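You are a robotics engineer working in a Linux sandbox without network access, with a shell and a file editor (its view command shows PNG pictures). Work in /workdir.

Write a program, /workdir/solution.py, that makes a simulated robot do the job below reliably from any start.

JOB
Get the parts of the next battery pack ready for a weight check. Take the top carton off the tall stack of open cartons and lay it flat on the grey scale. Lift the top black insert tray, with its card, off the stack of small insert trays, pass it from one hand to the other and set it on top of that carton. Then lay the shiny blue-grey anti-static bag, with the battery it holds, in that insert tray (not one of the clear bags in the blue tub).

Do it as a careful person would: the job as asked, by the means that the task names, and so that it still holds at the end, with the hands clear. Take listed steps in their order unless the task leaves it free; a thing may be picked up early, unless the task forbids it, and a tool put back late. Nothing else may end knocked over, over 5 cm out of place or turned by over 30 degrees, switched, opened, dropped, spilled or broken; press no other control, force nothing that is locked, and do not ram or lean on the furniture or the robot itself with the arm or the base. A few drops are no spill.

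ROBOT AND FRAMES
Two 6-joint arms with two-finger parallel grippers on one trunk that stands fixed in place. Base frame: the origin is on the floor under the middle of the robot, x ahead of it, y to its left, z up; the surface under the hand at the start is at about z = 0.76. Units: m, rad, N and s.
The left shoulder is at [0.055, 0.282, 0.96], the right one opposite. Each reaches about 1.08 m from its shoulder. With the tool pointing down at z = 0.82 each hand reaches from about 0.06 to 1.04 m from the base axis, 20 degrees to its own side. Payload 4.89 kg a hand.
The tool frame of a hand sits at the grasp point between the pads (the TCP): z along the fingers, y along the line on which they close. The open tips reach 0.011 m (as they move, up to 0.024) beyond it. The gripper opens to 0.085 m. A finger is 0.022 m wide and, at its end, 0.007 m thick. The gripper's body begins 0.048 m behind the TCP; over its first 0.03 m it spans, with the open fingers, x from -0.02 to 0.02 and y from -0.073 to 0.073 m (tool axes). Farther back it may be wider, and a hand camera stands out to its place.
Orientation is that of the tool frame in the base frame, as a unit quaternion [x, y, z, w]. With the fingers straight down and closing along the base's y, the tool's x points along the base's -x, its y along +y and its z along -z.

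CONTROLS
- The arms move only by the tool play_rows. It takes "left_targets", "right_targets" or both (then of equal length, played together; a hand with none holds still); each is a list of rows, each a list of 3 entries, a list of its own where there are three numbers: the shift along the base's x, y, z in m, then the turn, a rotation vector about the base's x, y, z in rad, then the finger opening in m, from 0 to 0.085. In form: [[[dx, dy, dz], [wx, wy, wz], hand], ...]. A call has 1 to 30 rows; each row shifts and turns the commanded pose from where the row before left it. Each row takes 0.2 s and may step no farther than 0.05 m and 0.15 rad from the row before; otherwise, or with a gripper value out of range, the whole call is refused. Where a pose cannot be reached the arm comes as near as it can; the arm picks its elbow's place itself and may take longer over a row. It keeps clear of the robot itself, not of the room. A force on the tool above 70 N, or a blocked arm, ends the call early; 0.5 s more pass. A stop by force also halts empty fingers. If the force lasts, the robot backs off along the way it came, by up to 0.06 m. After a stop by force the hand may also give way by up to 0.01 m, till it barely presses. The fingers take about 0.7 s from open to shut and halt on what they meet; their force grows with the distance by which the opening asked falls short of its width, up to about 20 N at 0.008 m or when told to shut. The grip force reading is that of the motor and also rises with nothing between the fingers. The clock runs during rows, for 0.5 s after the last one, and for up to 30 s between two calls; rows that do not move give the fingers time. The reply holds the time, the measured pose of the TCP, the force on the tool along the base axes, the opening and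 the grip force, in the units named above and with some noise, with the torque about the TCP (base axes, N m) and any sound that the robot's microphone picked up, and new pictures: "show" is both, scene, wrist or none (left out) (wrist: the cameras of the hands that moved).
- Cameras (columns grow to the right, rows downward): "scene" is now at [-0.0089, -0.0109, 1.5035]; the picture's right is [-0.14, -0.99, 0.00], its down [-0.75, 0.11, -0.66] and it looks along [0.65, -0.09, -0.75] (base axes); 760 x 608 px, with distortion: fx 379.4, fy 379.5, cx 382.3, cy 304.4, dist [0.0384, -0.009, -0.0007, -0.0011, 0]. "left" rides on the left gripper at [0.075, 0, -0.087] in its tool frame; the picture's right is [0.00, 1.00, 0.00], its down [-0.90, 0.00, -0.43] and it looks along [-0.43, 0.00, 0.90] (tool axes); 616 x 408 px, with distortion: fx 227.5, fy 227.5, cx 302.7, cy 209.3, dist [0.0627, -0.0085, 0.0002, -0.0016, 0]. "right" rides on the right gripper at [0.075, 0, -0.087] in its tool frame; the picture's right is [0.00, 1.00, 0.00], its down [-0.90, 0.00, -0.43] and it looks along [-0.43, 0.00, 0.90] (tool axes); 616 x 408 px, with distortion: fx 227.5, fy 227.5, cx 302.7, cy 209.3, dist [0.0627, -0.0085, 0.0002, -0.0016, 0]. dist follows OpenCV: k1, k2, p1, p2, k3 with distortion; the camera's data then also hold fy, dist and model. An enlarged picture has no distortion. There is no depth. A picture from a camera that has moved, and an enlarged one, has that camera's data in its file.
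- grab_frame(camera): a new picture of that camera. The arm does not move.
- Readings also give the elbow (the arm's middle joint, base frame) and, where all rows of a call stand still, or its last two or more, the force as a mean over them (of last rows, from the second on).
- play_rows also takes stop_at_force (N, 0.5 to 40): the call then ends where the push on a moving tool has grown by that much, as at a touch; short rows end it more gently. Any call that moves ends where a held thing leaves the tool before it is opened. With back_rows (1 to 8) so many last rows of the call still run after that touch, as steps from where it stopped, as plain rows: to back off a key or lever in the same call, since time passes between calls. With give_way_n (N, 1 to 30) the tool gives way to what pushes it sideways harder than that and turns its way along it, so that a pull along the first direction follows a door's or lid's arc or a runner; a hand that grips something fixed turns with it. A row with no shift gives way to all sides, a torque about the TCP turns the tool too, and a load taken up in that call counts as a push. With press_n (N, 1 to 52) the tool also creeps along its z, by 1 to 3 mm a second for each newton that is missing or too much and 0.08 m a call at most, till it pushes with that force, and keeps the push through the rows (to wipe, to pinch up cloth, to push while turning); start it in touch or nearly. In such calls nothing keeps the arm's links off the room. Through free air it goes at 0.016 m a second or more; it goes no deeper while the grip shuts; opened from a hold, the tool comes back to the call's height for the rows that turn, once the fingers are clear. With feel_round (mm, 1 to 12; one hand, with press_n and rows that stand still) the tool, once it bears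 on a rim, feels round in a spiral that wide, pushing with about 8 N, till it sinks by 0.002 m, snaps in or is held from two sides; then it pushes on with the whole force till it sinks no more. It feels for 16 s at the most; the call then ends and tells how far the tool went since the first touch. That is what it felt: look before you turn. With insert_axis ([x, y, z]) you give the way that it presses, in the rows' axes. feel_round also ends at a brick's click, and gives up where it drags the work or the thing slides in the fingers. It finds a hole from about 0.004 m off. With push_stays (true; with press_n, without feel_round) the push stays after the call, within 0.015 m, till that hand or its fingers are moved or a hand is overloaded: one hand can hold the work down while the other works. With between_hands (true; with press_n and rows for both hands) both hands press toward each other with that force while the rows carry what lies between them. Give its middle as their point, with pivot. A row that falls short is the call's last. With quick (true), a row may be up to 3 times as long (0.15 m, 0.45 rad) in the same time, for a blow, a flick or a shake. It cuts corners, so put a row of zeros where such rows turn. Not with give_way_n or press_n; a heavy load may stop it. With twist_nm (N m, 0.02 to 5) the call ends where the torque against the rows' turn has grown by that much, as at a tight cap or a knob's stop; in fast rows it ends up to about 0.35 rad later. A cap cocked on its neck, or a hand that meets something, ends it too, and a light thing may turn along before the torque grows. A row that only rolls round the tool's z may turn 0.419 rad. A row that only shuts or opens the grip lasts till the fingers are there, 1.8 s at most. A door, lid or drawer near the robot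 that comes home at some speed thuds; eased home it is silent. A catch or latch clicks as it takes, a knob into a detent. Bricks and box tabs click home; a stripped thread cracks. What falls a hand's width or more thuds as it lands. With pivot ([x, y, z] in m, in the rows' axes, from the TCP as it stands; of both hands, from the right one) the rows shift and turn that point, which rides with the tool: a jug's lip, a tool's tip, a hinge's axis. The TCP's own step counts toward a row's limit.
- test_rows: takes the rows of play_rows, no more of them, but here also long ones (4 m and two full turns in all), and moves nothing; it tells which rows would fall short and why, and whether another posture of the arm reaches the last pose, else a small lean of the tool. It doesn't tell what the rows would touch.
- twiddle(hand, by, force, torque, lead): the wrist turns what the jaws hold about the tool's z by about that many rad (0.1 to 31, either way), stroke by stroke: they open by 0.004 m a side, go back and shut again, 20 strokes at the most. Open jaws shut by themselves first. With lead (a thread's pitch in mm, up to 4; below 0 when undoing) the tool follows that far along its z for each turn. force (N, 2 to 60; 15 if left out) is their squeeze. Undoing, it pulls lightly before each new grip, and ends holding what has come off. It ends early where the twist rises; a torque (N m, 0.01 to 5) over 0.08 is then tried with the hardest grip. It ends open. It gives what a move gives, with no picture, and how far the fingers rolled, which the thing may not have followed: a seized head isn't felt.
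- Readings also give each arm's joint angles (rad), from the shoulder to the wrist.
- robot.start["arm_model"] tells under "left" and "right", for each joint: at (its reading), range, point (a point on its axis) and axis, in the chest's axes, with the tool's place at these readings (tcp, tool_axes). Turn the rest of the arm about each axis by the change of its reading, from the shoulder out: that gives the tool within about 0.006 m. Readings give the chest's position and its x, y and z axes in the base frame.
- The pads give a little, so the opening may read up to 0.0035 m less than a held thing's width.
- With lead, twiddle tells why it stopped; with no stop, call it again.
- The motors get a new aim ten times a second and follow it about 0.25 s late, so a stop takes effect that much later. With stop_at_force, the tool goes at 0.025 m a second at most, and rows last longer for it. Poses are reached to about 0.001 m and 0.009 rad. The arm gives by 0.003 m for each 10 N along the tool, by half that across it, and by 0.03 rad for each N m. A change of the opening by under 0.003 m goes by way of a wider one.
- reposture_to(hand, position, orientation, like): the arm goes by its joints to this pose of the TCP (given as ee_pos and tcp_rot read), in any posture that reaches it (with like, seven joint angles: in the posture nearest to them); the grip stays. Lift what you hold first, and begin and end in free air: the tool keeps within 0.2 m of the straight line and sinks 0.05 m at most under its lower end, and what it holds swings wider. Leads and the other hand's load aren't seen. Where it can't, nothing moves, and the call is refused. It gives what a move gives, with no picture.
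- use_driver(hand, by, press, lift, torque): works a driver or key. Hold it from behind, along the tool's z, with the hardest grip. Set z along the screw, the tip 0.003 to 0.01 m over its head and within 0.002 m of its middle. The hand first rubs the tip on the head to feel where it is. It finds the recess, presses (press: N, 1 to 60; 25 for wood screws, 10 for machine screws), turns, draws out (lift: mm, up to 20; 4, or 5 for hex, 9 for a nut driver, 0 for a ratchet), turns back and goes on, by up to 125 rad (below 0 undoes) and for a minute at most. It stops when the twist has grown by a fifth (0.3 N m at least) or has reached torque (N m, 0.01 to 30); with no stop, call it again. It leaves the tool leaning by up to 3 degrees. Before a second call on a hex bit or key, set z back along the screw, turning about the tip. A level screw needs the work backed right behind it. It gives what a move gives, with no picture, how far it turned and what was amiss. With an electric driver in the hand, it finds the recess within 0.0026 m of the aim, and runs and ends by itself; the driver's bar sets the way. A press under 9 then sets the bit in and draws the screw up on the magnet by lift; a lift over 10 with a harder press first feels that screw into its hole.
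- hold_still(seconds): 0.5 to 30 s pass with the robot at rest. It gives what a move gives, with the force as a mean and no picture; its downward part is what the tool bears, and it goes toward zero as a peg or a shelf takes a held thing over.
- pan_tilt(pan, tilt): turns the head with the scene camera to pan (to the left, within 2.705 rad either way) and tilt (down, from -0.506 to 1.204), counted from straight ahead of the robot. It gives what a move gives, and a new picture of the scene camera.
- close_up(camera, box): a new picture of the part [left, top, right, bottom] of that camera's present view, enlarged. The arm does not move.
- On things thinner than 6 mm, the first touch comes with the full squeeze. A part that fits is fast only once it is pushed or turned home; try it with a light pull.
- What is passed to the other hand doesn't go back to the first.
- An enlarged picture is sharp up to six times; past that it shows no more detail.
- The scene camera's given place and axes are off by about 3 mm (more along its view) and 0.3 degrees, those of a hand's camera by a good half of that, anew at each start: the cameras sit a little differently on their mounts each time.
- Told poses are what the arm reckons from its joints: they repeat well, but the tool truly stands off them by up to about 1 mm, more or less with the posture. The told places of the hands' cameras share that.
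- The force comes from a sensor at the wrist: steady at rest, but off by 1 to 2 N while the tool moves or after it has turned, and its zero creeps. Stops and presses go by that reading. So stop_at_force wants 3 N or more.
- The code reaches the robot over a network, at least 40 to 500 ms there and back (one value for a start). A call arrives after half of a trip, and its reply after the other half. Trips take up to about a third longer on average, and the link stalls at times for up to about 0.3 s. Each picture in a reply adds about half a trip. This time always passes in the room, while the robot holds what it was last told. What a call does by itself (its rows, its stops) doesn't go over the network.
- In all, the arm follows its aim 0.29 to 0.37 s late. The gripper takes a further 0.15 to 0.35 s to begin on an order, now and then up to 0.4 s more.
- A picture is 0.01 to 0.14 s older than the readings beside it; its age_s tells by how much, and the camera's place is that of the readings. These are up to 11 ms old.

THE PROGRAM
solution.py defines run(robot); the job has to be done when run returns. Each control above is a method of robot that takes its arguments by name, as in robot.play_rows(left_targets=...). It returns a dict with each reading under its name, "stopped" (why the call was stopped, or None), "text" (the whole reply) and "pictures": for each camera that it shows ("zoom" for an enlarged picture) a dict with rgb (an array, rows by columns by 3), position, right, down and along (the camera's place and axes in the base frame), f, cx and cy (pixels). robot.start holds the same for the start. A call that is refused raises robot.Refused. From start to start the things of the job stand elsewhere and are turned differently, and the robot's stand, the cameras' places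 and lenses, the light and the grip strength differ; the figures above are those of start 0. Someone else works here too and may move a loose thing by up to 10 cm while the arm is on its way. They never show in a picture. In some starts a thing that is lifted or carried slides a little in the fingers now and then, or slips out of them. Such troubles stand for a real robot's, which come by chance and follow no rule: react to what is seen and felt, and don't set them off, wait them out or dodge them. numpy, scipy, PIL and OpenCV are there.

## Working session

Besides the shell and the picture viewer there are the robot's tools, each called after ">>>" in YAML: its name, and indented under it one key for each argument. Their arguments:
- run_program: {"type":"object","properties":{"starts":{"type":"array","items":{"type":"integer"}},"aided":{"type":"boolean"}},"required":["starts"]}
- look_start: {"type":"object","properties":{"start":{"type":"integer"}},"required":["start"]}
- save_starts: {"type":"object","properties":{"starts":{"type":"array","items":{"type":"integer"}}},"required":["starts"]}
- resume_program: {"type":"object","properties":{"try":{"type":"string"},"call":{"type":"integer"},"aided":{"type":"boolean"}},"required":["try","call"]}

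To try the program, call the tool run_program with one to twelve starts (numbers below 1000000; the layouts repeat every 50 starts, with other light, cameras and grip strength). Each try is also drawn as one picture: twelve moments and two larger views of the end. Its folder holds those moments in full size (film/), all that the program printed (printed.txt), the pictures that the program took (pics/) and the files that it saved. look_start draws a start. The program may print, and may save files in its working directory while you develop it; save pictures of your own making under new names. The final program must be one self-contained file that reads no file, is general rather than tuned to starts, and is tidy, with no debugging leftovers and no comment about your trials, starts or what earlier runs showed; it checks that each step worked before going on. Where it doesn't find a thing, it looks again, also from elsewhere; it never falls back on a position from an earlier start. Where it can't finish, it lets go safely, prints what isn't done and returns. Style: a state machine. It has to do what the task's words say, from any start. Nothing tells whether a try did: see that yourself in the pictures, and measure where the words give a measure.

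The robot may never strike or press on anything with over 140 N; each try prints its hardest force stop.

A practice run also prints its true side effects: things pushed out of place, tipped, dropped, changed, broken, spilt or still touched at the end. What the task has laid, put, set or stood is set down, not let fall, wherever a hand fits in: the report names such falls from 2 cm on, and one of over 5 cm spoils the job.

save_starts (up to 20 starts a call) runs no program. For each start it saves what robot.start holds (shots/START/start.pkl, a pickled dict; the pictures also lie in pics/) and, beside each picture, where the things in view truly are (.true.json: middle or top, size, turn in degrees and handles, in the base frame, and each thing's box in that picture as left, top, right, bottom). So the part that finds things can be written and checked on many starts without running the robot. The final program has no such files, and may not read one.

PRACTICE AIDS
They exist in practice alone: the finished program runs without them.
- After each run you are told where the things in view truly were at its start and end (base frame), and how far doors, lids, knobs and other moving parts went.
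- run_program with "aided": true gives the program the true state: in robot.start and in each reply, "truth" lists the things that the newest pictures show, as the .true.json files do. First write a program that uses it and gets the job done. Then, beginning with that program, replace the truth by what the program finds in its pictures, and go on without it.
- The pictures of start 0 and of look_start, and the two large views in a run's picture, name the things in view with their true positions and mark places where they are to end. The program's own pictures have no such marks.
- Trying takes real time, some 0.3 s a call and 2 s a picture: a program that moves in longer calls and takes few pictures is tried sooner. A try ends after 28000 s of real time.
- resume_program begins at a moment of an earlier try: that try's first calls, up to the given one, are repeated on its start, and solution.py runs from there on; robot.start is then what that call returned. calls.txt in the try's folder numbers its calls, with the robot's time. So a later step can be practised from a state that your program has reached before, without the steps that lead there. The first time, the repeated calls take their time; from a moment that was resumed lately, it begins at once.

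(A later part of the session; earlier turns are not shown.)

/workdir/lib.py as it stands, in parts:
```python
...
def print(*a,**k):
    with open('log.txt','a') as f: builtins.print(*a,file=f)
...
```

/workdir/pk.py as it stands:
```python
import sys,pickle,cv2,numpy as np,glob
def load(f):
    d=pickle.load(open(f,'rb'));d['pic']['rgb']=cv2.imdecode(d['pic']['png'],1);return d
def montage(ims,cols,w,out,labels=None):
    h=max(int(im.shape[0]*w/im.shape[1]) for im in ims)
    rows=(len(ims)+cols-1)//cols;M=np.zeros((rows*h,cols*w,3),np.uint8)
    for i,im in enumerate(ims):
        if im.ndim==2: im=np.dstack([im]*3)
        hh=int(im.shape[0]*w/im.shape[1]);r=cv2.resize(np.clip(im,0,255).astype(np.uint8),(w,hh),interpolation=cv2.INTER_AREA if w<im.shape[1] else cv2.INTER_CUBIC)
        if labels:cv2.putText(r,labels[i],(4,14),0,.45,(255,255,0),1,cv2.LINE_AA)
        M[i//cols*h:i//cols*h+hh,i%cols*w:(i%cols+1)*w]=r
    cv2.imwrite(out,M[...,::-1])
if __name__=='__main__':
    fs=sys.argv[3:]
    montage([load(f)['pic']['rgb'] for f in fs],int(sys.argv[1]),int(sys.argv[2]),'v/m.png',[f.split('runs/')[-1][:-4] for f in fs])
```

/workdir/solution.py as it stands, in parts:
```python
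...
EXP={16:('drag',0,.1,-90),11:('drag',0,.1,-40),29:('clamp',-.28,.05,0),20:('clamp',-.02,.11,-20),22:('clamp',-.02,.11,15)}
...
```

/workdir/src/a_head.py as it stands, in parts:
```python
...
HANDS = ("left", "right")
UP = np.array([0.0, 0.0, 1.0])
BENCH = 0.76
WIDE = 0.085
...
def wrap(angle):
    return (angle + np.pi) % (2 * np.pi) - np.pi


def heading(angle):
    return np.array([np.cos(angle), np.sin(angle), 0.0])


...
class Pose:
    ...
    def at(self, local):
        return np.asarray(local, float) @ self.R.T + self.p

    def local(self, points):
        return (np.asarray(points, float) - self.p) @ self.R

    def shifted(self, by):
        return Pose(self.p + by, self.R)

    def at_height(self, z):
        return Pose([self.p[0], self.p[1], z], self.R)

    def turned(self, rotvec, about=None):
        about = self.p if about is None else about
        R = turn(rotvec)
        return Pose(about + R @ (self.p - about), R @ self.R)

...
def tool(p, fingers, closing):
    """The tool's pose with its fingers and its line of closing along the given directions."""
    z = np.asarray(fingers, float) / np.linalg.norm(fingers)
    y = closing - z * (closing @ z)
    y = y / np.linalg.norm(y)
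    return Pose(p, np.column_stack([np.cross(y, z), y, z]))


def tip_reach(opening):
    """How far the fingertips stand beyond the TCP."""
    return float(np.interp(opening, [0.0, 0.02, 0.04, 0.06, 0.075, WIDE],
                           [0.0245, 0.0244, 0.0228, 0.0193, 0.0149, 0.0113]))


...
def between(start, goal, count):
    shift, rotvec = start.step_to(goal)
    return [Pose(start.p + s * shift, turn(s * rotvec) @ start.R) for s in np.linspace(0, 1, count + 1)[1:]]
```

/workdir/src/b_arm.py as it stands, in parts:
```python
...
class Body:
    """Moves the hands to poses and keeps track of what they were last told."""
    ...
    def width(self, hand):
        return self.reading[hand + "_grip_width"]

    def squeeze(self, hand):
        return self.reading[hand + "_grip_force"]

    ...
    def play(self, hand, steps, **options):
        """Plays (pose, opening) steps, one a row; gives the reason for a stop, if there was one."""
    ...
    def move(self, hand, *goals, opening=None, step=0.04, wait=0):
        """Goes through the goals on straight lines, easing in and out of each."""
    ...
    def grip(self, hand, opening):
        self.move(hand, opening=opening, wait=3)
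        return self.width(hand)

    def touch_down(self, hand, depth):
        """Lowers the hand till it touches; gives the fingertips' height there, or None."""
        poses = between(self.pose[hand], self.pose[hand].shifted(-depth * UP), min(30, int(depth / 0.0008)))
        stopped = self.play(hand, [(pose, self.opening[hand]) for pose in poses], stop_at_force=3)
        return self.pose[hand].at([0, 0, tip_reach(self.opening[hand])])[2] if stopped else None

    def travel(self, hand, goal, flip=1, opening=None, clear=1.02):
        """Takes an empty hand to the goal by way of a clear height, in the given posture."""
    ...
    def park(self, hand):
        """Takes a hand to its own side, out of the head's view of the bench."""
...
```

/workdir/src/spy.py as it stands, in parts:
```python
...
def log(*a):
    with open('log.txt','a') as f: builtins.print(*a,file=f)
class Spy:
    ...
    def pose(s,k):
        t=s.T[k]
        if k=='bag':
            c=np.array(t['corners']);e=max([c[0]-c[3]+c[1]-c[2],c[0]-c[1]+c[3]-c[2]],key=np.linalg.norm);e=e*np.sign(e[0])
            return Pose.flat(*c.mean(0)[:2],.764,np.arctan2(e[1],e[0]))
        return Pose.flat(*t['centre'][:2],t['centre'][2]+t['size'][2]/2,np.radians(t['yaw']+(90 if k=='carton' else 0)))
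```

```bash
cd /workdir; sed -n '/^def run/,$p' e4.py | cut -c1-200 | tail -32; echo -----; sed -n '/^def run/,$p' e5.py | cut -c1-200; echo -----; sed -n '/^def run/,$p' e6.py | cut -c1-200 | head -20
```

```text
def run(robot):
    b=B(robot)
    sc=robot.start['pictures']['scene']
    b.move('left',[.45,.4,1.15])
    for g in (0,.02,.04,.06,.075,.085):
        b.move('right',[.55,-.1,.795],DOWN,g=g,wait=3)
        f0=b.last['right_wrist_force'][2]
        b.last=robot.play_rows(right_targets=[[[0,0,-.001],[0,0,0],g]]*28,stop_at_force=4)
        b.last=robot.hold_still(seconds=.5)
        print('g',g,b.last['right_ee_pos'][2],round(b.last['right_wrist_force'][2]-f0,1),b.last['right_grip_width'])
        b.move('right',[.55,-.1,.80],DOWN)
    yaw=np.radians(-94);C=np.array([.877,-.107,0]);a=np.array([np.cos(yaw),np.sin(yaw),0]);n=np.array([-a[1],a[0],0])
    R=frame([0,0,-1],-n)
    G=C+a*.06-n*.0458
    b.move('right',[.6,-.15,.95],R,g=.024)
    b.move('right',G+[0,0,.86],R)
    b.move('right',G+[0,0,.838],R)
    f0=b.last['right_wrist_force'][2]
    b.last=robot.play_rows(right_targets=[[[0,0,-.001],[0,0,0],.024]]*20,stop_at_force=3)
    b.last=robot.hold_still(seconds=.5)
    print('tray floor',b.last['right_ee_pos'][2],round(b.last['right_wrist_force'][2]-f0,1))
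    b.move('right',b.pose('right')[0]+[0,0,.002])
    b.move('right',g=0,wait=2)
    for i in range(6):
        b.move('right',b.pose('right')[0]+[0,0,.006],step=.003)
        b.zoom('scene',sc,G+[0,0,.82],50,'s%d'%i)
        print([(t['centre'],t['yaw'],t['tilt']) for t in b.truth if t['name']=='insert tray'][:1])
B.rep=lambda s,h:None if s.open[h]>0 or s.last[h+'_ee_pos'][0]<.7 else short(s,h)
-----
def run(robot):
    b=B(robot)
    sc=robot.start['pictures']['scene'];b.truth=robot.start['truth']
    T=max(find(b,'insert tray'),key=lambda t:t['centre'][2])
    g0,press,g1={0.4627:(.084,0.001,.030),0.5003:(.084,0.0,.030),0.4467:(.084,0.001,.02)}[robot.start['left_ee_pos'][0]]
    b.move('left',[.2,.7,1.15])
    t=find(b,'bag')[0];c=np.array(t['corners']);C=c.mean(0)*[1,1,0]
    e=max([c[0]-c[3],c[0]-c[1]],key=np.linalg.norm);e=e*np.sign(e[0]);head=np.arctan2(e[1],e[0])
    a=np.array([np.cos(head),np.sin(head),0]);n=np.array([-a[1],a[0],0]);R=frame([0,0,-1],n);C=C-a*.022
    b.move('right',C+[0,0,.83],R,g=g0,wait=1)
    b.move('right',C+[0,0,.76+reach(g0)-press],R,step=.012)
    print('--',g0,press);short(b,'right')
    gs=list(np.arange(g0-.004,g1,-.004))+[g1]*3
    zs=[reach(g0)]*2+[reach(max(g,.04)) for g in gs]
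    b.last=robot.play_rows(right_targets=[[[0,0,zs[i+1]-zs[i]],[0,0,0],g] for i,g in enumerate(gs)]);b.open['right']=g1
    short(b,'right');b.grab('right','g')
    b.move('right',C+[0,0,.87],R,step=.01);short(b,'right')
    D=np.array(T['centre'])*[1,1,0];R=rz(np.radians(T['yaw']))@DOWN
    b.move('right',C+[0,0,.87],R);short(b,'right')
    b.zoom('scene',sc,C+[0,0,.85],45,'h');tr(b,'bag','phone')
    D=D+R[:,0]*.022
    if D[0]>.9:D=C;z=.787
    else:z=.829
    b.move('right',D+[0,0,.87],R);short(b,'right')
    b.move('right',D+[0,0,z],R,step=.01);short(b,'right')
    b.move('right',g=.052,wait=2)
    b.move('right',D+[0,0,.88],R,step=.015)
    b.grab('right','e');tr(b,'bag','phone')
    b.move('right',[.6,-.3,1.0],DOWN)
    b.move('right',[.6,-.3,1.1],frame([1,0,1],[0,1,0]))
    quiet_end(b)
-----
def run(robot):
    b=B(robot)
    sc=robot.start['pictures']['scene'];b.truth=robot.start['truth']
    mode={0.4627:'arch',0.4467:'taco'}[robot.start['left_ee_pos'][0]]
    t=find(b,'bag')[0];C=np.array(t['centre'])
    repost(b,'left',C+[-.17,.06,.12],side(-.1,.5,-1),-1)
    b.move('left',C+[-.12,.06,.055],side(-.1,.5,-1),g=0)
    lp=b.grab('left')
    for k in range(3):
        t=find(b,'bag')[0];c=np.array(t['corners']);C=c.mean(0)*[1,1,0]
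        e=max([c[0]-c[3],c[0]-c[1]],key=np.linalg.norm);e=e*np.sign(e[0]);head=np.arctan2(e[1],e[0])
        if k:head=np.radians(6)
        a=np.array([np.cos(head),np.sin(head),0]);n=np.array([-a[1],a[0],0]);R=frame([0,0,-1],n);C=C-a*.022
        b.move('right',C+[0,0,.95 if k==0 else .83],R,g=.085,wait=1)
        b.move('right',C+[0,0,.7725],R,step=.02)
        if mode=='arch':prof=[(.074,-.001),(.066,-.002),(.056,-.002),(.046,-.001),(.03,0)]
        else:prof=[(.074,-.001),(.074,.005),(.068,.010),(.056,.015),(.046,.016),(.046,-.001),(.03,0)]
        for i,(g,dz) in enumerate(prof):
            z=.76+reach(max(g,.04))+dz
            z0=b.pose('right')[0][2] if i==0 else zp
```

```bash
cd /workdir/src; cat > x2.py <<'E'
KEY={0.4526:16,0.4505:29,0.502:11,0.5238:20,0.4768:22}
def quiet(robot,b):
    for h in HANDS:
        try:b.park(h);b.move(h,tool(b.pose[h].p+[0,0,.3],[1,0,.9],heading(np.pi/2)))
        except Exception as e:log(e)
    robot.pan_tilt(pan=2.5,tilt=-.4)
def run(robot):
    r=Spy(robot);b=Body(r)
    mode=EXP[KEY[robot.start['left_ee_pos'][0]]]
    b.park('left');b.park('right');sc=r.pan_tilt(pan=-.1,tilt=.85)['pictures']['scene']
    g=r.pose('bag').turned(np.pi*UP);a=g.R[:,0];n=-g.R[:,1]
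    M=np.array([-.2,-.05,0])
    def zoom(P,tag,half=.12):
        r.tag=tag;d=P-sc['position'];z=d@sc['along'];u=sc['cx']+sc['f']*(d@sc['right'])/z;v=sc['cy']+sc['f']*(d@sc['down'])/z
        k=half*sc['f']/z;rep=r.close_up(camera='scene',box=[int(u-k),int(v-.8*k),int(u+k),int(v+.8*k)])
        for t in rep['truth']:
            if 'bag' in t['name'] or 'battery' in t['name'] and 'carton' not in t['name']:log('T',tag,t['name'],t['centre'],t.get('top_z'),t.get('tilt'),b.width('right'),b.squeeze('right'))
    def pic(tag):
        r.tag=tag;rep=r.grab_frame(camera='right')
        for t in rep['truth']:
            if 'battery' in t['name'] and 'carton' not in t['name'] and t['centre'][1]>-.2 and t['centre'][0]<.9:log('T',tag,t['name'],t['centre'],t.get('yaw'),t.get('tilt'))
    def close(G,ws,press=.0015,floor=0):
        for w in ws:
            P=G.at_height(BENCH+tip_reach(max(w,floor))-press)
            b.play('right',[(b.pose['right'],w)]+[(q,w) for q in between(b.pose['right'],P,2)])
        return P
    def land(G,w,press=-.0007):
        G=G.at_height(BENCH+tip_reach(w)-press)
        b.travel('right',G.shifted(.025*UP),opening=w,clear=.9);b.move('right',G,step=.008);return G
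    def hang(P):
        pic('grip');zoom(g.p,'grip')
        b.move('right',P.shifted(.04*UP),step=.008);zoom(g.p+.03*UP,'half')
        b.move('right',P.shifted(.14*UP-.03*a),step=.012);zoom(g.p+.08*UP,'up')
        Q=P.shifted(M)
        b.move('right',Q.shifted(.14*UP-.09*a),step=.02)
        b.move('right',*[Q.shifted((.11*np.sin(t)+.002)*UP-.1*(1-np.cos(t))*a) for t in(1.3,.9,.45,0)],step=.012)
        b.grip('right',.05);return Q
    try:
        if mode=='A':
            G=land(tool(g.at([.053,0,0]),-UP,n),WIDE);Q=hang(close(G,(.074,.064,.052,.04,.02,0,0)))
        if mode=='D':
            G=land(tool(g.at([.056,0,0]),-UP,a),.024,.001);Q=hang(close(G,(.012,0,0),.001))
        if mode=='E':
            G=land(tool(g.at([.053,0,0]),-UP,n),.036,.001);Q=hang(close(G,(.024,.012,0,0),.001))
        if mode in'GH':
            G=land(tool(g.at([.02,0,0]),-UP,n),WIDE);P=close(G,(.074,.066,.056,.046,.032 if mode=='G' else .037),floor=.04);pic('grip');zoom(g.p,'grip')
            Q=P.shifted(M);b.move('right',P.shifted(.035*UP),step=.015);zoom(g.p+.03*UP,'half');b.move('right',Q.shifted(.035*UP),Q.shifted(.003*UP),step=.02);b.grip('right',.06)
            b.move('right',Q.shifted(.05*UP));zoom(g.p+M,'laid')
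            if mode=='G':
                b.grip('right',0)
                for s in(-.035,0,.025):b.move('right',Q.shifted(.035*UP+s*a),Q.shifted(.011*UP+s*a),Q.shifted(.035*UP+s*a),step=.012)
    except Setback as e:log('SETBACK',e);M=M*0
    b.move('right',b.pose['right'].shifted(.06*UP),step=.015);b.move('right',tool(g.at([.09,0,.04])+M,-UP,n),opening=WIDE);pic('end');b.park('right');zoom(g.p+M,'end')
    quiet(robot,b)
E
(cat a_head.py b_arm.py d_plan.py spy.py; echo "EXP={16:'A',11:'D',29:'E',20:'G',22:'H'}"; cat x2.py) > ../solution.py
```

```text
(no output)
```

>>> run_program:
  starts: [16,11,29,20,22]
  aided: true

```text
start 16: the program ran to its end; ended at 80 s after 31 calls; force stops 0; side effects: none; picture: runs/017_start16/film.png
truly, at the start (base frame, m): battery carton middle [0.76, 0.252, 0.954], turned -90.0 degrees; check scale middle [0.493, -0.317, 0.769], turned 1.0 degrees; insert tray middle [0.877, -0.157, 0.807], turned -94.0 degrees; front filled anti-static bag middle [0.716, -0.019, 0.764]; insert top [0.877, -0.155, 0.803], turned -94.0 degrees; battery carton middle [0.79, 0.275, 0.934], turned -88.0 degrees
truly, at the end (base frame, m): battery carton middle [0.76, 0.252, 0.954], turned -90.0 degrees; check scale middle [0.493, -0.317, 0.769], turned 1.0 degrees; insert tray middle [0.877, -0.157, 0.807], turned -94.0 degrees; front filled anti-static bag middle [0.519, -0.08, 0.773]
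truly, parts that move: check scale tare button slides from 0 (shut) to 2 (open) mm: -0 at the start, -0 to -0 on the way, -0 at the end; dust flap turns from 0 (shut) to 150 (open) degrees: 79 at the start, 79 to 79 on the way, 79 at the end; dust flap turns from 0 (shut) to 150 (open) degrees: 79 at the start, 79 to 79 on the way, 79 at the end; dust flap turns from 0 (shut) to 150 (open) degrees: 84.4 at the start, 84.4 to 84.4 on the way, 84.4 at the end

start 11: the program ran to its end; ended at 70 s after 27 calls; force stops 1, the hardest at 70 N; side effects: none; picture: runs/017_start11/film.png
truly, at the start (base frame, m): battery carton middle [0.76, 0.252, 0.954], turned -90.0 degrees; check scale middle [0.399, -0.069, 0.769], turned -136.0 degrees; insert tray middle [0.877, -0.157, 0.807], turned -94.0 degrees; front filled anti-static bag middle [0.716, -0.019, 0.764]; insert top [0.877, -0.155, 0.803], turned -94.0 degrees; battery carton middle [0.79, 0.275, 0.934], turned -88.0 degrees; battery carton middle [0.785, 0.259, 0.913], turned -90.0 degrees; battery carton middle [0.788, 0.271, 0.893], turned -97.0 degrees; battery carton middle [0.792, 0.275, 0.872], turned -101.0 degrees
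truly, at the end (base frame, m): battery carton middle [0.76, 0.252, 0.954], turned -90.0 degrees; check scale middle [0.399, -0.069, 0.769], turned -136.0 degrees; insert tray middle [0.877, -0.157, 0.807], turned -94.0 degrees; front filled anti-static bag middle [0.716, -0.019, 0.763]; insert top [0.877, -0.155, 0.803], turned -94.0 degrees
truly, parts that move: check scale tare button slides from 0 (shut) to 2 (open) mm: -0 at the start, -0 to -0 on the way, -0 at the end

start 29: the program ran to its end; ended at 62 s after 28 calls; force stops 0; side effects: none; picture: runs/017_start29/film.png
truly, at the start (base frame, m): battery carton middle [0.76, 0.252, 0.954], turned -90.0 degrees; check scale middle [0.541, -0.329, 0.769], turned 5.0 degrees; insert tray middle [0.877, -0.157, 0.807], turned -94.0 degrees; front filled anti-static bag middle [0.716, -0.019, 0.764]; insert top [0.877, -0.155, 0.803], turned -94.0 degrees; check scale tare button middle [0.598, -0.386, 0.779], slid to -0.0 (shut 0.0, open 0.002); battery carton middle [0.79, 0.275, 0.934], turned -88.0 degrees
truly, at the end (base frame, m): battery carton middle [0.76, 0.252, 0.954], turned -90.0 degrees; check scale middle [0.541, -0.329, 0.769], turned 5.0 degrees; insert tray middle [0.877, -0.157, 0.807], turned -94.0 degrees; front filled anti-static bag middle [0.515, -0.066, 0.765]
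truly, parts that move: check scale tare button slides from 0 (shut) to 2 (open) mm: -0 at the start, -0 to -0 on the way, -0 at the end; dust flap turns from 0 (shut) to 150 (open) degrees: 79 at the start, 79 to 79 on the way, 79 at the end; dust flap turns from 0 (shut) to 150 (open) degrees: 79.5 at the start, 79.5 to 79.5 on the way, 79.5 at the end

start 20: the program ran to its end; ended at 77 s after 32 calls; force stops 0; side effects: none; picture: runs/017_start20/film.png
truly, at the start (base frame, m): battery carton middle [0.81, 0.302, 0.954], turned -90.0 degrees; check scale middle [0.636, -0.35, 0.769], turned 90.0 degrees; insert tray middle [0.927, -0.107, 0.807], turned -94.0 degrees; front filled anti-static bag middle [0.766, 0.031, 0.764]; insert top [0.927, -0.105, 0.803], turned -94.0 degrees; battery carton middle [0.84, 0.325, 0.934], turned -88.0 degrees; battery carton middle [0.835, 0.309, 0.913], turned -90.0 degrees; battery carton middle [0.838, 0.321, 0.893], turned -97.0 degrees
truly, at the end (base frame, m): battery carton middle [0.81, 0.302, 0.954], turned -90.0 degrees; check scale middle [0.636, -0.35, 0.769], turned 90.0 degrees; insert tray middle [0.927, -0.107, 0.807], turned -94.0 degrees; front filled anti-static bag middle [0.567, -0.02, 0.767]
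truly, parts that move: check scale tare button slides from 0 (shut) to 2 (open) mm: -0 at the start, -0 to -0 on the way, -0 at the end

start 22: the program ran to its end; ended at 57 s after 28 calls; force stops 0; side effects: none; picture: runs/017_start22/film.png
truly, at the start (base frame, m): battery carton middle [0.81, 0.302, 0.954], turned -90.0 degrees; check scale middle [0.401, -0.025, 0.769], turned -7.0 degrees; insert tray middle [0.927, -0.107, 0.807], turned -94.0 degrees; front filled anti-static bag middle [0.766, 0.031, 0.764]; insert top [0.927, -0.105, 0.803], turned -94.0 degrees; battery carton middle [0.84, 0.325, 0.934], turned -88.0 degrees; check scale tare button middle [0.445, -0.093, 0.779], slid to -0.0 (shut 0.0, open 0.002); battery carton middle [0.835, 0.309, 0.913], turned -90.0 degrees
truly, at the end (base frame, m): battery carton middle [0.81, 0.302, 0.954], turned -90.0 degrees; check scale middle [0.401, -0.025, 0.769], turned -7.0 degrees; insert tray middle [0.927, -0.107, 0.807], turned -94.0 degrees; front filled anti-static bag middle [0.568, -0.018, 0.771]
truly, parts that move: check scale tare button slides from 0 (shut) to 2 (open) mm: -0 at the start, -0 to -0 on the way, -0 at the end
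```

```bash
cd /workdir; for s in 16 11 29 20 22; do echo $s; grep "^T\|SETB" runs/017_start$s/log.txt | cut -c1-120|sed 's/front filled anti-static//'; done; python3 pk.py 6 320 $(for s in 16 11 29 20 22; do ls runs/017_start$s/*.pkl | tail -n +2; done)
```

```text
16
T grip  bag [0.718, -0.027, 0.777] 0.805 None 0.0021 9.1
T half  bag [0.717, -0.033, 0.815] 0.845 None 0.0021 7.1
T up  bag [0.747, -0.03, 0.914] 0.944 None 0.0021 8.2
T end  bag [0.519, -0.08, 0.773] 0.802 None 0.0848 0.0
T end phone battery [0.575, -0.737, 0.765] None 0 0.0848 0.0
T end phone battery [0.575, -0.783, 0.765] None 0 0.0848 0.0
11
T grip phone battery [0.726, -0.018, 0.763] -174.0 0
T grip  bag [0.716, -0.019, 0.763] 0.769 None 0.002 0.9
T grip phone battery [0.726, -0.018, 0.763] None 0 0.002 0.9
T half  bag [0.716, -0.019, 0.763] 0.769 None 0.0 32.1
T half phone battery [0.726, -0.018, 0.763] None 0 0.0 32.1
T up  bag [0.716, -0.019, 0.763] 0.769 None 0.0 32.2
T up phone battery [0.726, -0.018, 0.763] None 0 0.0 32.2
SETBACK stopped in row 25 (right hand): the force on the tool passed its limit at 70 N (the readings are from after the 
T end  bag [0.716, -0.019, 0.763] 0.769 None 0.085 0.1
T end phone battery [0.575, -0.737, 0.765] None 0 0.085 0.1
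T end phone battery [0.575, -0.783, 0.765] None 0 0.085 0.1
29
T grip  bag [0.716, -0.02, 0.765] 0.779 None 0.002 4.3
T grip phone battery [0.729, -0.019, 0.763] None 1 0.002 4.3
T half  bag [0.712, -0.02, 0.776] 0.807 None 0.0016 3.7
T half phone battery [0.722, -0.02, 0.767] None 7 0.0016 3.7
T up  bag [0.723, -0.013, 0.866] 0.906 None 0.0016 3.9
T up phone battery [0.73, -0.013, 0.852] None 34 0.0016 3.9
T end phone battery [0.529, -0.068, 0.763] -171.0 0
T end  bag [0.515, -0.066, 0.765] 0.775 None 0.0851 0.0
T end phone battery [0.575, -0.737, 0.765] None 0 0.0851 0.0
T end phone battery [0.575, -0.783, 0.765] None 0 0.0851 0.0
20
T grip  bag [0.767, 0.03, 0.772] 0.79 None 0.038 23.9
T half  bag [0.766, 0.03, 0.804] 0.822 None 0.038 24.1
T laid  bag [0.567, -0.02, 0.769] 0.784 None 0.06 0.1
T laid short battery [0.845, -0.346, 0.762] None 0 0.06 0.1
T end  bag [0.567, -0.02, 0.767] 0.777 None 0.0853 0.1
T end phone battery [0.625, -0.687, 0.765] None 0 0.0853 0.1
T end phone battery [0.625, -0.733, 0.765] None 0 0.0853 0.1
22
T grip  bag [0.767, 0.031, 0.773] 0.794 None 0.0389 6.1
T half  bag [0.766, 0.031, 0.806] 0.827 None 0.0385 6.0
T laid  bag [0.568, -0.018, 0.771] 0.789 None 0.0603 0.0
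T laid short battery [0.845, -0.346, 0.762] None 0 0.0603 0.0
T end  bag [0.568, -0.018, 0.771] 0.789 None 0.0851 0.0
T end phone battery [0.625, -0.687, 0.765] None 0 0.0851 0.0
T end phone battery [0.625, -0.733, 0.765] None 0 0.0851 0.0
```

View /workdir/v/m.png

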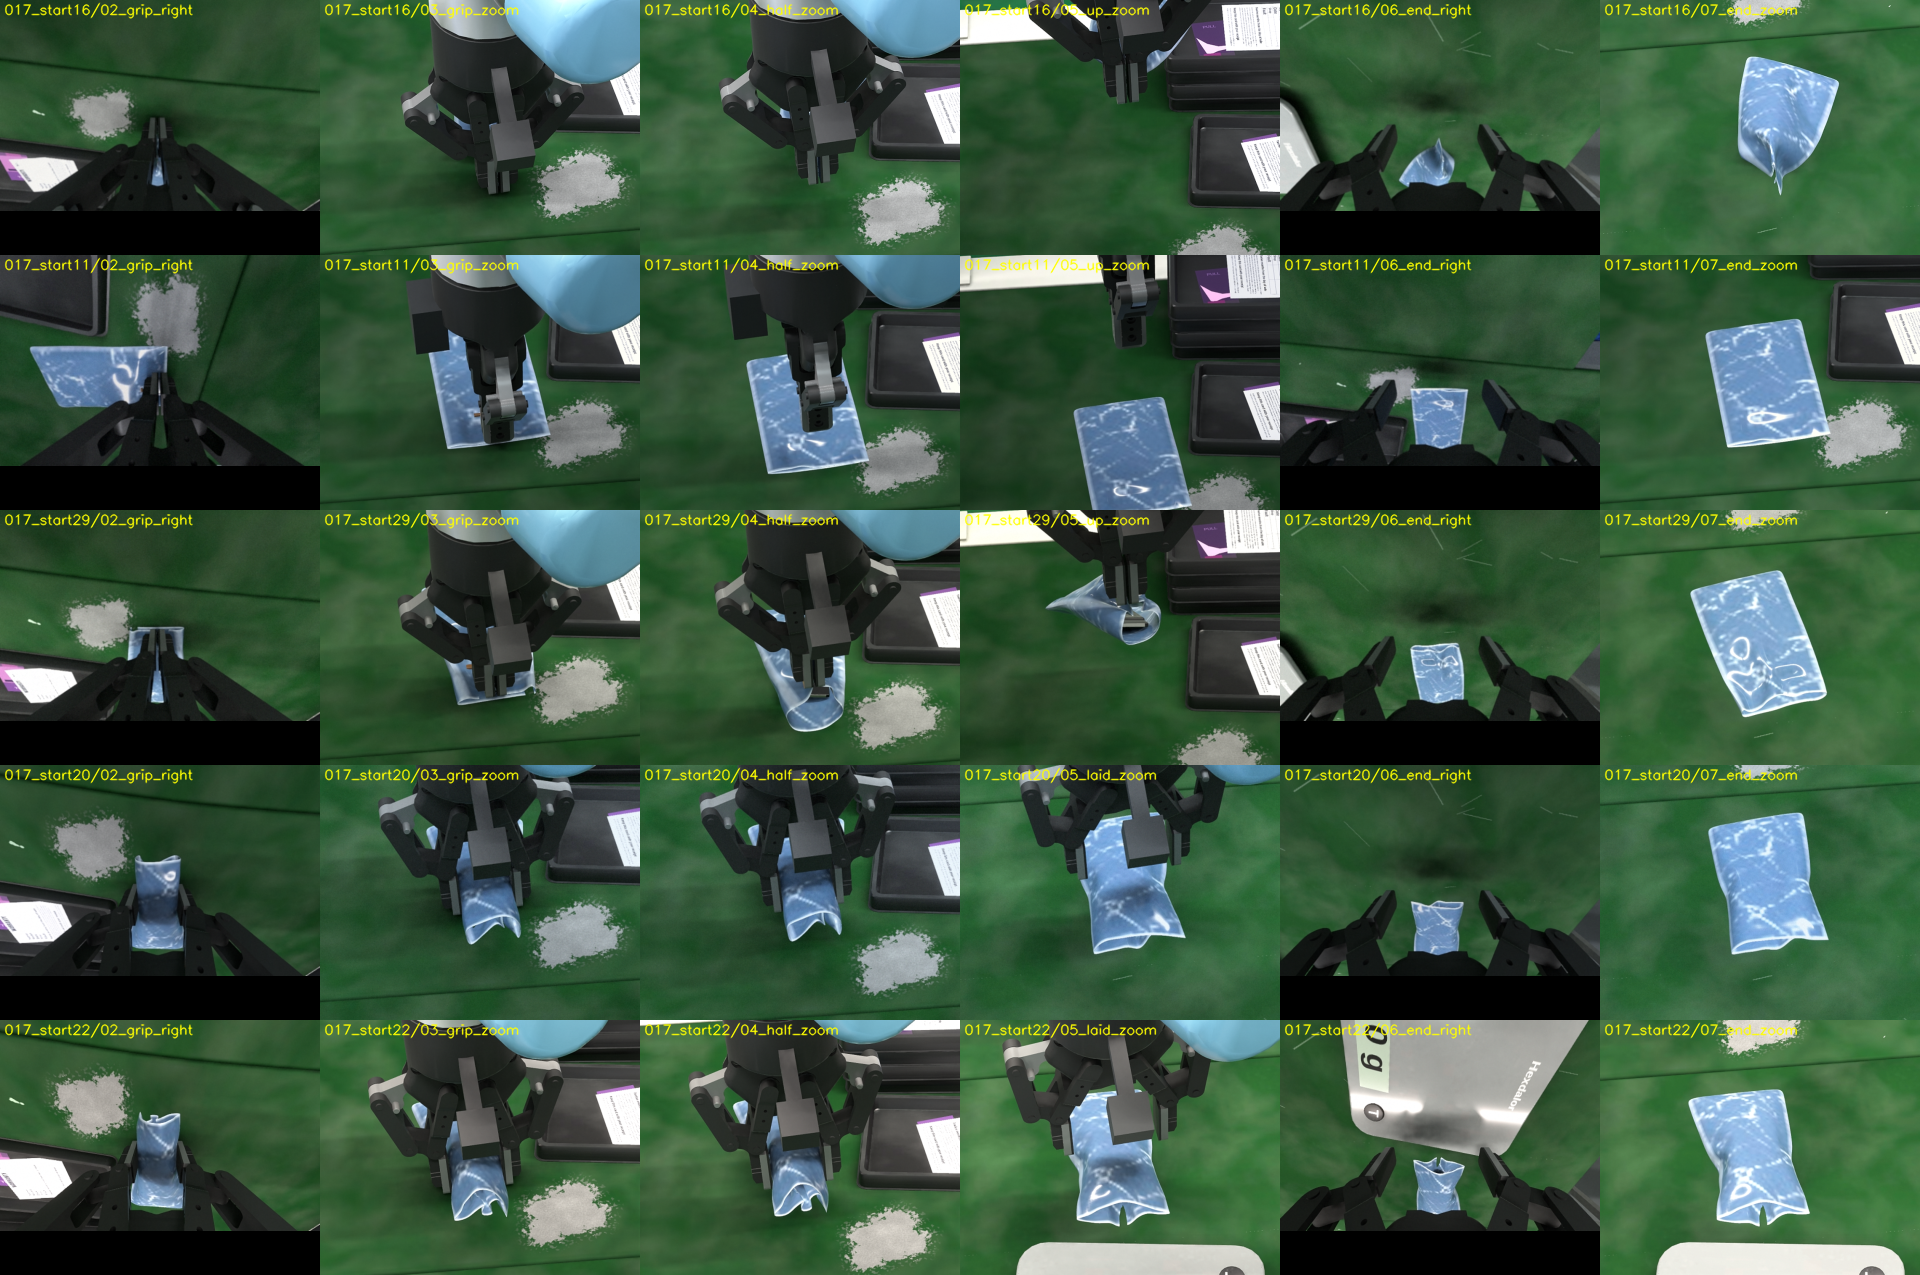

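```bash
cd /workdir/src; python3 - <<'E'
s=open('x2.py').read()
a=s.index("    try:\n        if mode=='A'")
s=s[:a]+'''    w,off,side,extra=mode
    b.travel('left',tool(g.p+[-.06,.14,.09],[0,-1,-.9],np.array([1.,0,0])),opening=WIDE) if 0 else None
    for k in range(3):
        g=r.pose('bag').turned(np.pi*UP);a=g.R[:,0];n=-g.R[:,1];M=np.array([[-.17,.02,0],[.13,.06,0],[-.13,-.04,0]][k])
        G=tool(g.at([off,side,0]),-UP,n).at_height(BENCH+tip_reach(w)+.006)
        try:
            b.travel('right',G.shifted(.02*UP),opening=w,clear=.85);b.move('right',G,step=.01)
            z=b.touch_down('right',.012);b.move('right',b.pose['right'].shifted(extra*UP));b.grip('right',0);P=b.pose['right']
            f=b.reading['right_wrist_force'][2]
            b.move('right',P.shifted(.12*UP-.015*a),step=.012);f-=b.reading['right_wrist_force'][2]
            if k==0:pic('up')
            Q=P.shifted(M);b.move('right',Q.shifted(.12*UP-.015*a).turned(-1.2*UP),step=.025);zoom(g.p+M+.08*UP,'up')
            t=r.T['bag'];low=np.array(t['corners'])[:,2].min()-.88
            b.move('right',Q.shifted(.12*UP-.015*a),step=.025)
            wd=b.width('right'),b.squeeze('right')
            b.move('right',Q.shifted(.07*UP-.015*a),Q.shifted(.006*UP),step=.012);b.grip('right',.04)
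            b.move('right',b.pose['right'].shifted(.06*UP),step=.015);b.move('right',tool(g.at([-.03,0,.1])+M,-UP,n),opening=WIDE);pic('end')
            e=r.pose('bag').turned(np.pi*UP)
            log('R',k,'touch %.4f press %.1f'%(z,f),wd,'hang %.3f'%low,'dev',(g.shifted(M).local(e.p)*1000).round()[:2],'yaw %.0f'%np.degrees(wrap(e.yaw-g.yaw)),r.T['bag']['centre'][2],r.T['bag']['top_z'])
        except Setback as e:log('SETBACK',e)
    quiet(robot,b)
'''
open('x3.py','w').write(s)
E
(cat a_head.py b_arm.py d_plan.py spy.py; echo "EXP={16:(.036,.053,0,0),11:(.05,.053,0,.001),29:(.026,.053,0,0),20:(.036,.058,.003,.001),22:(.036,.048,-.003,.001)}"; cat x3.py) > ../solution.py
```

```text
(no output)
```

>>> run_program:
  starts: [16,11,29,20,22]
  aided: true

```text
start 16: the program ran to its end; ended at 137 s after 52 calls; force stops 0; side effects: none; picture: runs/018_start16/film.png
truly, at the start (base frame, m): battery carton middle [0.76, 0.252, 0.954], turned -90.0 degrees; check scale middle [0.493, -0.317, 0.769], turned 1.0 degrees; insert tray middle [0.877, -0.157, 0.807], turned -94.0 degrees; front filled anti-static bag middle [0.716, -0.019, 0.764]; insert top [0.877, -0.155, 0.803], turned -94.0 degrees; battery carton middle [0.79, 0.275, 0.934], turned -88.0 degrees
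truly, at the end (base frame, m): battery carton middle [0.76, 0.252, 0.954], turned -90.0 degrees; check scale middle [0.493, -0.317, 0.769], turned 1.0 degrees; insert tray middle [0.877, -0.157, 0.807], turned -94.0 degrees; front filled anti-static bag middle [0.525, 0.03, 0.767]
truly, parts that move: check scale tare button slides from 0 (shut) to 2 (open) mm: -0 at the start, -0 to -0 on the way, -0 at the end; dust flap turns from 0 (shut) to 150 (open) degrees: 79 at the start, 75.8 to 79 on the way, 75.8 at the end

start 11: the program ran to its end; ended at 131 s after 55 calls; force stops 0; side effects: none; picture: runs/018_start11/film.png
truly, at the start (base frame, m): battery carton middle [0.76, 0.252, 0.954], turned -90.0 degrees; check scale middle [0.399, -0.069, 0.769], turned -136.0 degrees; insert tray middle [0.877, -0.157, 0.807], turned -94.0 degrees; front filled anti-static bag middle [0.716, -0.019, 0.764]; insert top [0.877, -0.155, 0.803], turned -94.0 degrees; battery carton middle [0.79, 0.275, 0.934], turned -88.0 degrees; battery carton middle [0.785, 0.259, 0.913], turned -90.0 degrees; battery carton middle [0.788, 0.271, 0.893], turned -97.0 degrees; battery carton middle [0.792, 0.275, 0.872], turned -101.0 degrees
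truly, at the end (base frame, m): battery carton middle [0.76, 0.252, 0.954], turned -90.0 degrees; check scale middle [0.399, -0.069, 0.769], turned -136.0 degrees; insert tray middle [0.877, -0.157, 0.807], turned -94.0 degrees; front filled anti-static bag middle [0.536, 0.018, 0.771]; insert top [0.877, -0.155, 0.803], turned -94.0 degrees
truly, parts that move: check scale tare button slides from 0 (shut) to 2 (open) mm: -0 at the start, -0 to -0 on the way, -0 at the end; dust flap turns from 0 (shut) to 150 (open) degrees: 75.8 at the start, 75.8 to 75.8 on the way, 75.8 at the end

start 29: the program ran to its end; ended at 118 s after 54 calls; force stops 0; side effects: none; picture: runs/018_start29/film.png
truly, at the start (base frame, m): battery carton middle [0.76, 0.252, 0.954], turned -90.0 degrees; check scale middle [0.541, -0.329, 0.769], turned 5.0 degrees; insert tray middle [0.877, -0.157, 0.807], turned -94.0 degrees; front filled anti-static bag middle [0.716, -0.019, 0.764]; insert top [0.877, -0.155, 0.803], turned -94.0 degrees; check scale tare button middle [0.598, -0.386, 0.779], slid to -0.0 (shut 0.0, open 0.002); battery carton middle [0.79, 0.275, 0.934], turned -88.0 degrees
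truly, at the end (base frame, m): battery carton middle [0.76, 0.252, 0.954], turned -90.0 degrees; check scale middle [0.541, -0.329, 0.769], turned 5.0 degrees; insert tray middle [0.877, -0.157, 0.807], turned -94.0 degrees; front filled anti-static bag middle [0.716, -0.019, 0.763]
truly, parts that move: check scale tare button slides from 0 (shut) to 2 (open) mm: -0 at the start, -0 to -0 on the way, -0 at the end; dust flap turns from 0 (shut) to 150 (open) degrees: 79 at the start, 79 to 79 on the way, 79 at the end; dust flap turns from 0 (shut) to 150 (open) degrees: 79.5 at the start, 79.5 to 79.5 on the way, 79.5 at the end; tuck tongue turns from -20 (shut) to 90 (open) degrees: 75.4 at the start, 75.4 to 75.4 on the way, 75.4 at the end

start 20: the program ran to its end; ended at 125 s after 51 calls; force stops 0; side effects: none; picture: runs/018_start20/film.png
truly, at the start (base frame, m): battery carton middle [0.81, 0.302, 0.954], turned -90.0 degrees; check scale middle [0.636, -0.35, 0.769], turned 90.0 degrees; insert tray middle [0.927, -0.107, 0.807], turned -94.0 degrees; front filled anti-static bag middle [0.766, 0.031, 0.764]; insert top [0.927, -0.105, 0.803], turned -94.0 degrees; battery carton middle [0.84, 0.325, 0.934], turned -88.0 degrees; battery carton middle [0.835, 0.309, 0.913], turned -90.0 degrees; battery carton middle [0.838, 0.321, 0.893], turned -97.0 degrees
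truly, at the end (base frame, m): battery carton middle [0.81, 0.302, 0.954], turned -90.0 degrees; check scale middle [0.636, -0.35, 0.769], turned 90.0 degrees; insert tray middle [0.927, -0.107, 0.807], turned -94.0 degrees; front filled anti-static bag middle [0.766, 0.031, 0.764]
truly, parts that move: check scale tare button slides from 0 (shut) to 2 (open) mm: -0 at the start, -0 to -0 on the way, -0 at the end

start 22: the program ran to its end; ended at 123 s after 55 calls; force stops 0; side effects: bagged battery was pushed out of place; picture: runs/018_start22/film.png
truly, at the start (base frame, m): battery carton middle [0.81, 0.302, 0.954], turned -90.0 degrees; check scale middle [0.401, -0.025, 0.769], turned -7.0 degrees; insert tray middle [0.927, -0.107, 0.807], turned -94.0 degrees; front filled anti-static bag middle [0.766, 0.031, 0.764]; insert top [0.927, -0.105, 0.803], turned -94.0 degrees; battery carton middle [0.84, 0.325, 0.934], turned -88.0 degrees; check scale tare button middle [0.445, -0.093, 0.779], slid to -0.0 (shut 0.0, open 0.002); battery carton middle [0.835, 0.309, 0.913], turned -90.0 degrees
truly, at the end (base frame, m): battery carton middle [0.81, 0.302, 0.954], turned -90.0 degrees; check scale middle [0.401, -0.025, 0.769], turned -7.0 degrees; insert tray middle [0.927, -0.107, 0.807], turned -94.0 degrees; front filled anti-static bag middle [0.588, 0.068, 0.767]
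truly, parts that move: check scale tare button slides from 0 (shut) to 2 (open) mm: -0 at the start, -0 to -0 on the way, -0 at the end
```

```bash
cd /workdir; for s in 16 11 29 20 22; do echo $s; grep "^R\|SETB\|^T.*phone" runs/018_start$s/log.txt | cut -c1-120|grep -v "\-0.7[38]"; done; python3 pk.py 7 280 $(for s in 16 11 29 20 22; do ls runs/018_start$s/*.pkl | tail -n +2; done)
```

```text
16
T up phone battery [0.709, -0.012, 0.834] -168.0 42
T up phone battery [0.53, -0.027, 0.832] None 44 0.0016 33.5
T end phone battery [0.552, 0.001, 0.763] -170.0 1
R 0 touch 0.7624 press 2.7 (0.0016, 34.2) hang -0.086 dev [9. 1.] yaw 5 0.767 0.779
R 1 touch 0.7615 press 3.0 (0.0013, 34.2) hang -0.074 dev [ 7. -7.] yaw 6 0.766 0.779
R 2 touch 0.7610 press 3.9 (0.0016, 8.9) hang -0.082 dev [ 5. -5.] yaw 8 0.767 0.781
11
R 0 touch 0.7605 press 4.6 (0.0016, 3.5) hang -0.070 dev [ 6. -3.] yaw 4 0.767 0.784
R 1 touch 0.7605 press 6.7 (0.002, 5.2) hang -0.062 dev [ 4. -0.] yaw -7 0.77 0.792
T up phone battery [0.514, -0.027, 0.854] None 50 0.0016 39.9
T end phone battery [0.548, 0.016, 0.767] 172.0 5
R 2 touch 0.7592 press 6.4 (0.0016, 40.0) hang -0.060 dev [-1.  7.] yaw -11 0.771 0.793
29
R 0 touch 0.7632 press 0.7 (0.0, 35.9) hang -0.119 dev [-167.   38.] yaw -0 0.763 0.769
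SETBACK the hand fell short of its pose
T up phone battery [0.727, -0.018, 0.763] None 0 0.0004 0.1
T end phone battery [0.727, -0.018, 0.763] -174.0 0
R 2 touch 0.7618 press 2.5 (0.0004, 0.1) hang -0.118 dev [-134.  -27.] yaw 0 0.763 0.77
20
R 0 touch 0.7613 press 0.8 (0.0, 20.0) hang -0.119 dev [-167.   38.] yaw 0 0.763 0.769
SETBACK the hand fell short of its pose
R 2 touch 0.7608 press 0.4 (0.0, 20.3) hang -0.119 dev [-133.  -26.] yaw 0 0.764 0.769
22
R 0 touch 0.7635 press 3.3 (0.0015, 30.7) hang -0.063 dev [6. 2.] yaw -4 0.767 0.783
R 1 touch 0.7630 press 1.1 (0.0011, 30.6) hang -0.084 dev [3. 2.] yaw 0 0.767 0.781
T up phone battery [0.58, 0.019, 0.869] None 27 0.0015 11.5
T end phone battery [0.6, 0.07, 0.766] 167.0 7
R 2 touch 0.7615 press 2.8 (0.0015, 11.3) hang -0.030 dev [-0. -1.] yaw -9 0.767 0.786
```

View /workdir/v/m.png

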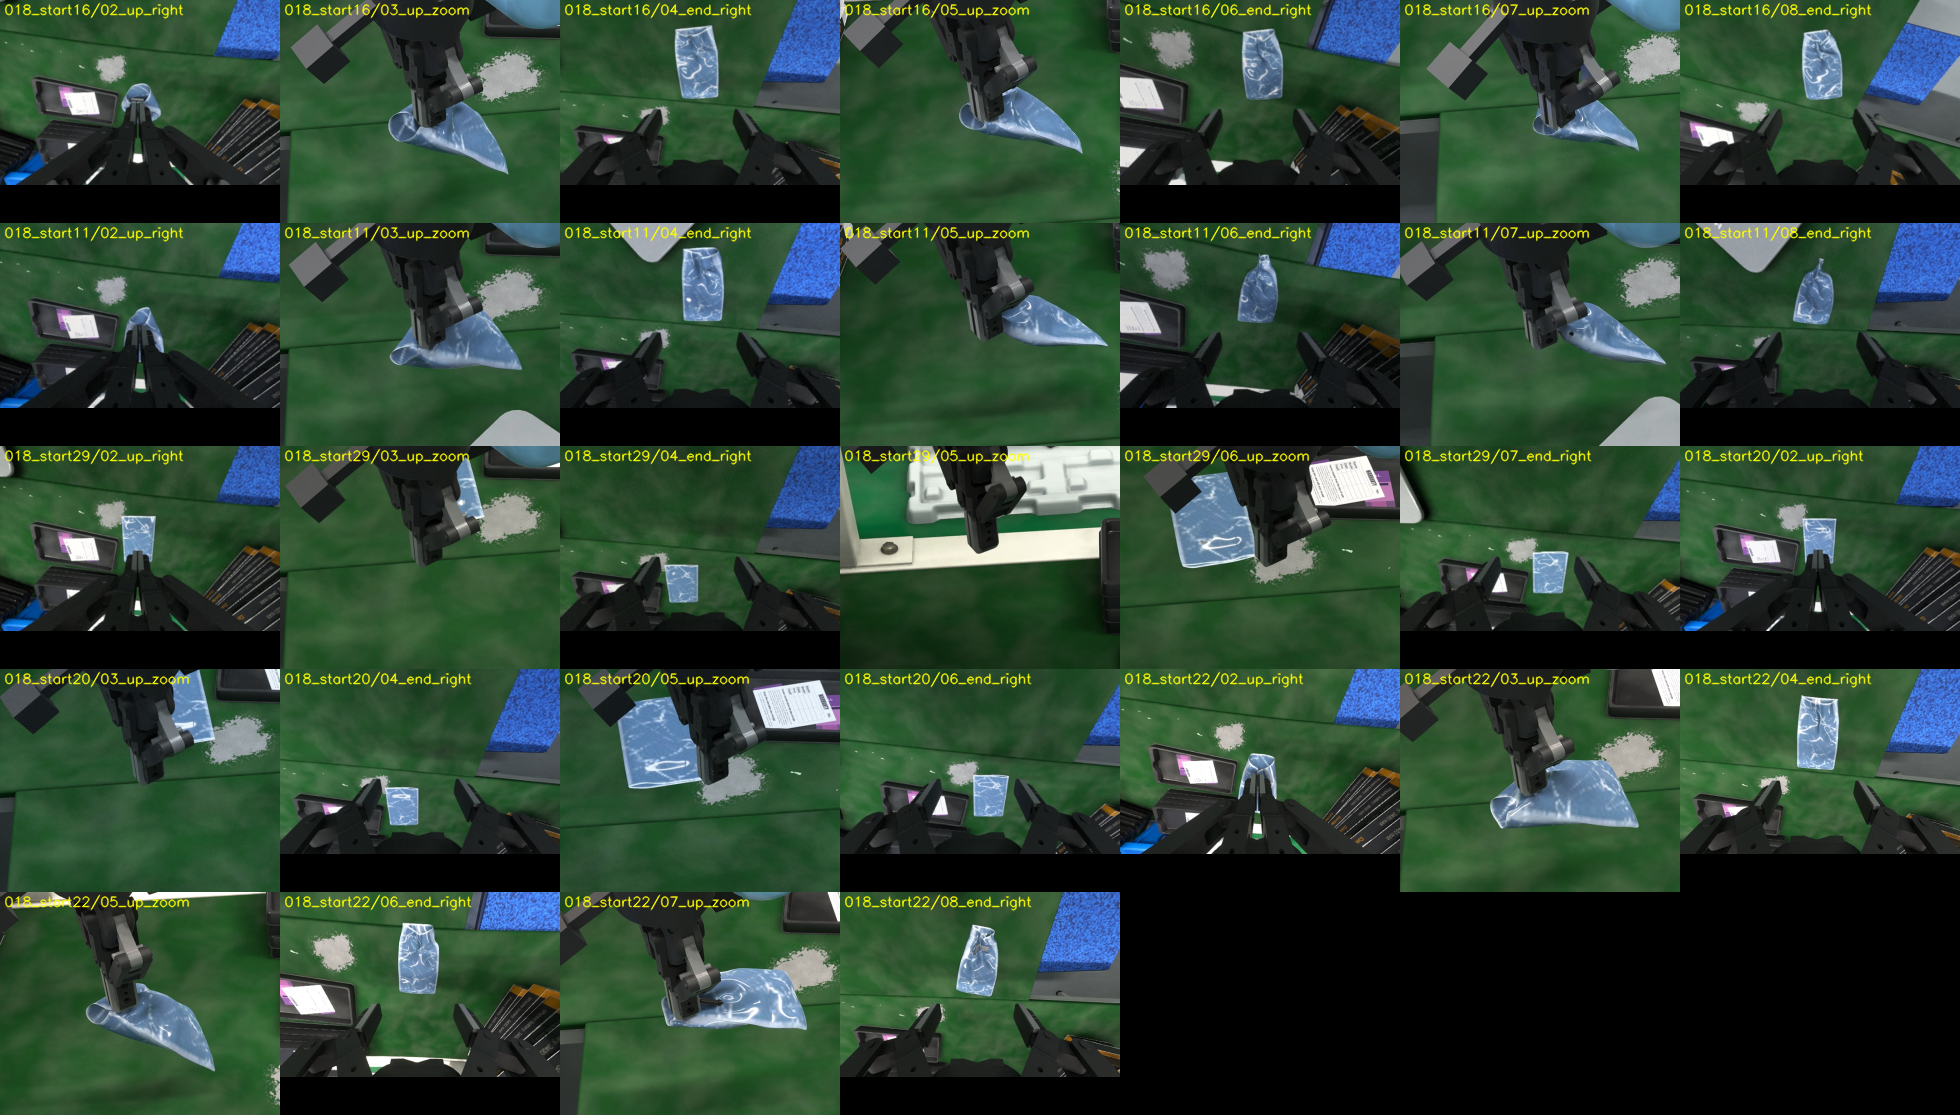

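```bash
cd /workdir; python3 - <<'E'
from pk import *
d=load(glob.glob('runs/017_start11/02*.pkl')[0])
print([t for t in d['truth'] if 'phone' in t['name']])
ims=[d['pic']['rgb'][150:330,200:380]]
im=load(glob.glob('runs/017_start11/03*.pkl')[0])['pic']['rgb'];print(im.shape);ims.append(im[250:500,280:530])
ims.append(load(glob.glob('runs/018_start22/08*.pkl')[0])['pic']['rgb'][60:240,220:400])
im=load(glob.glob('runs/018_start22/07*.pkl')[0])['pic']['rgb'];ims.append(im[100:500,300:700])
for s in (1,2,5,7):ims.append(load(sorted(glob.glob('runs/013_start%d/*bagnear*.pkl'%s))[0])['pic']['rgb'][150:350,200:400])
for s in (1,2,5,7):ims.append(load(sorted(glob.glob('runs/013_start%d/*traypass_zoom.pkl'%s))[0])['pic']['rgb'][0:400,100:500])
montage(ims,4,400,'v/m.png')
E
```

```text
[{'name': 'phone battery', 'centre': [0.726, -0.018, 0.763], 'size': [0.088, 0.037, 0.005], 'yaw': -174.0, 'tilt': 0, 'foot_top_z': [0.76, 0.765]}]
(607, 760, 3)
```

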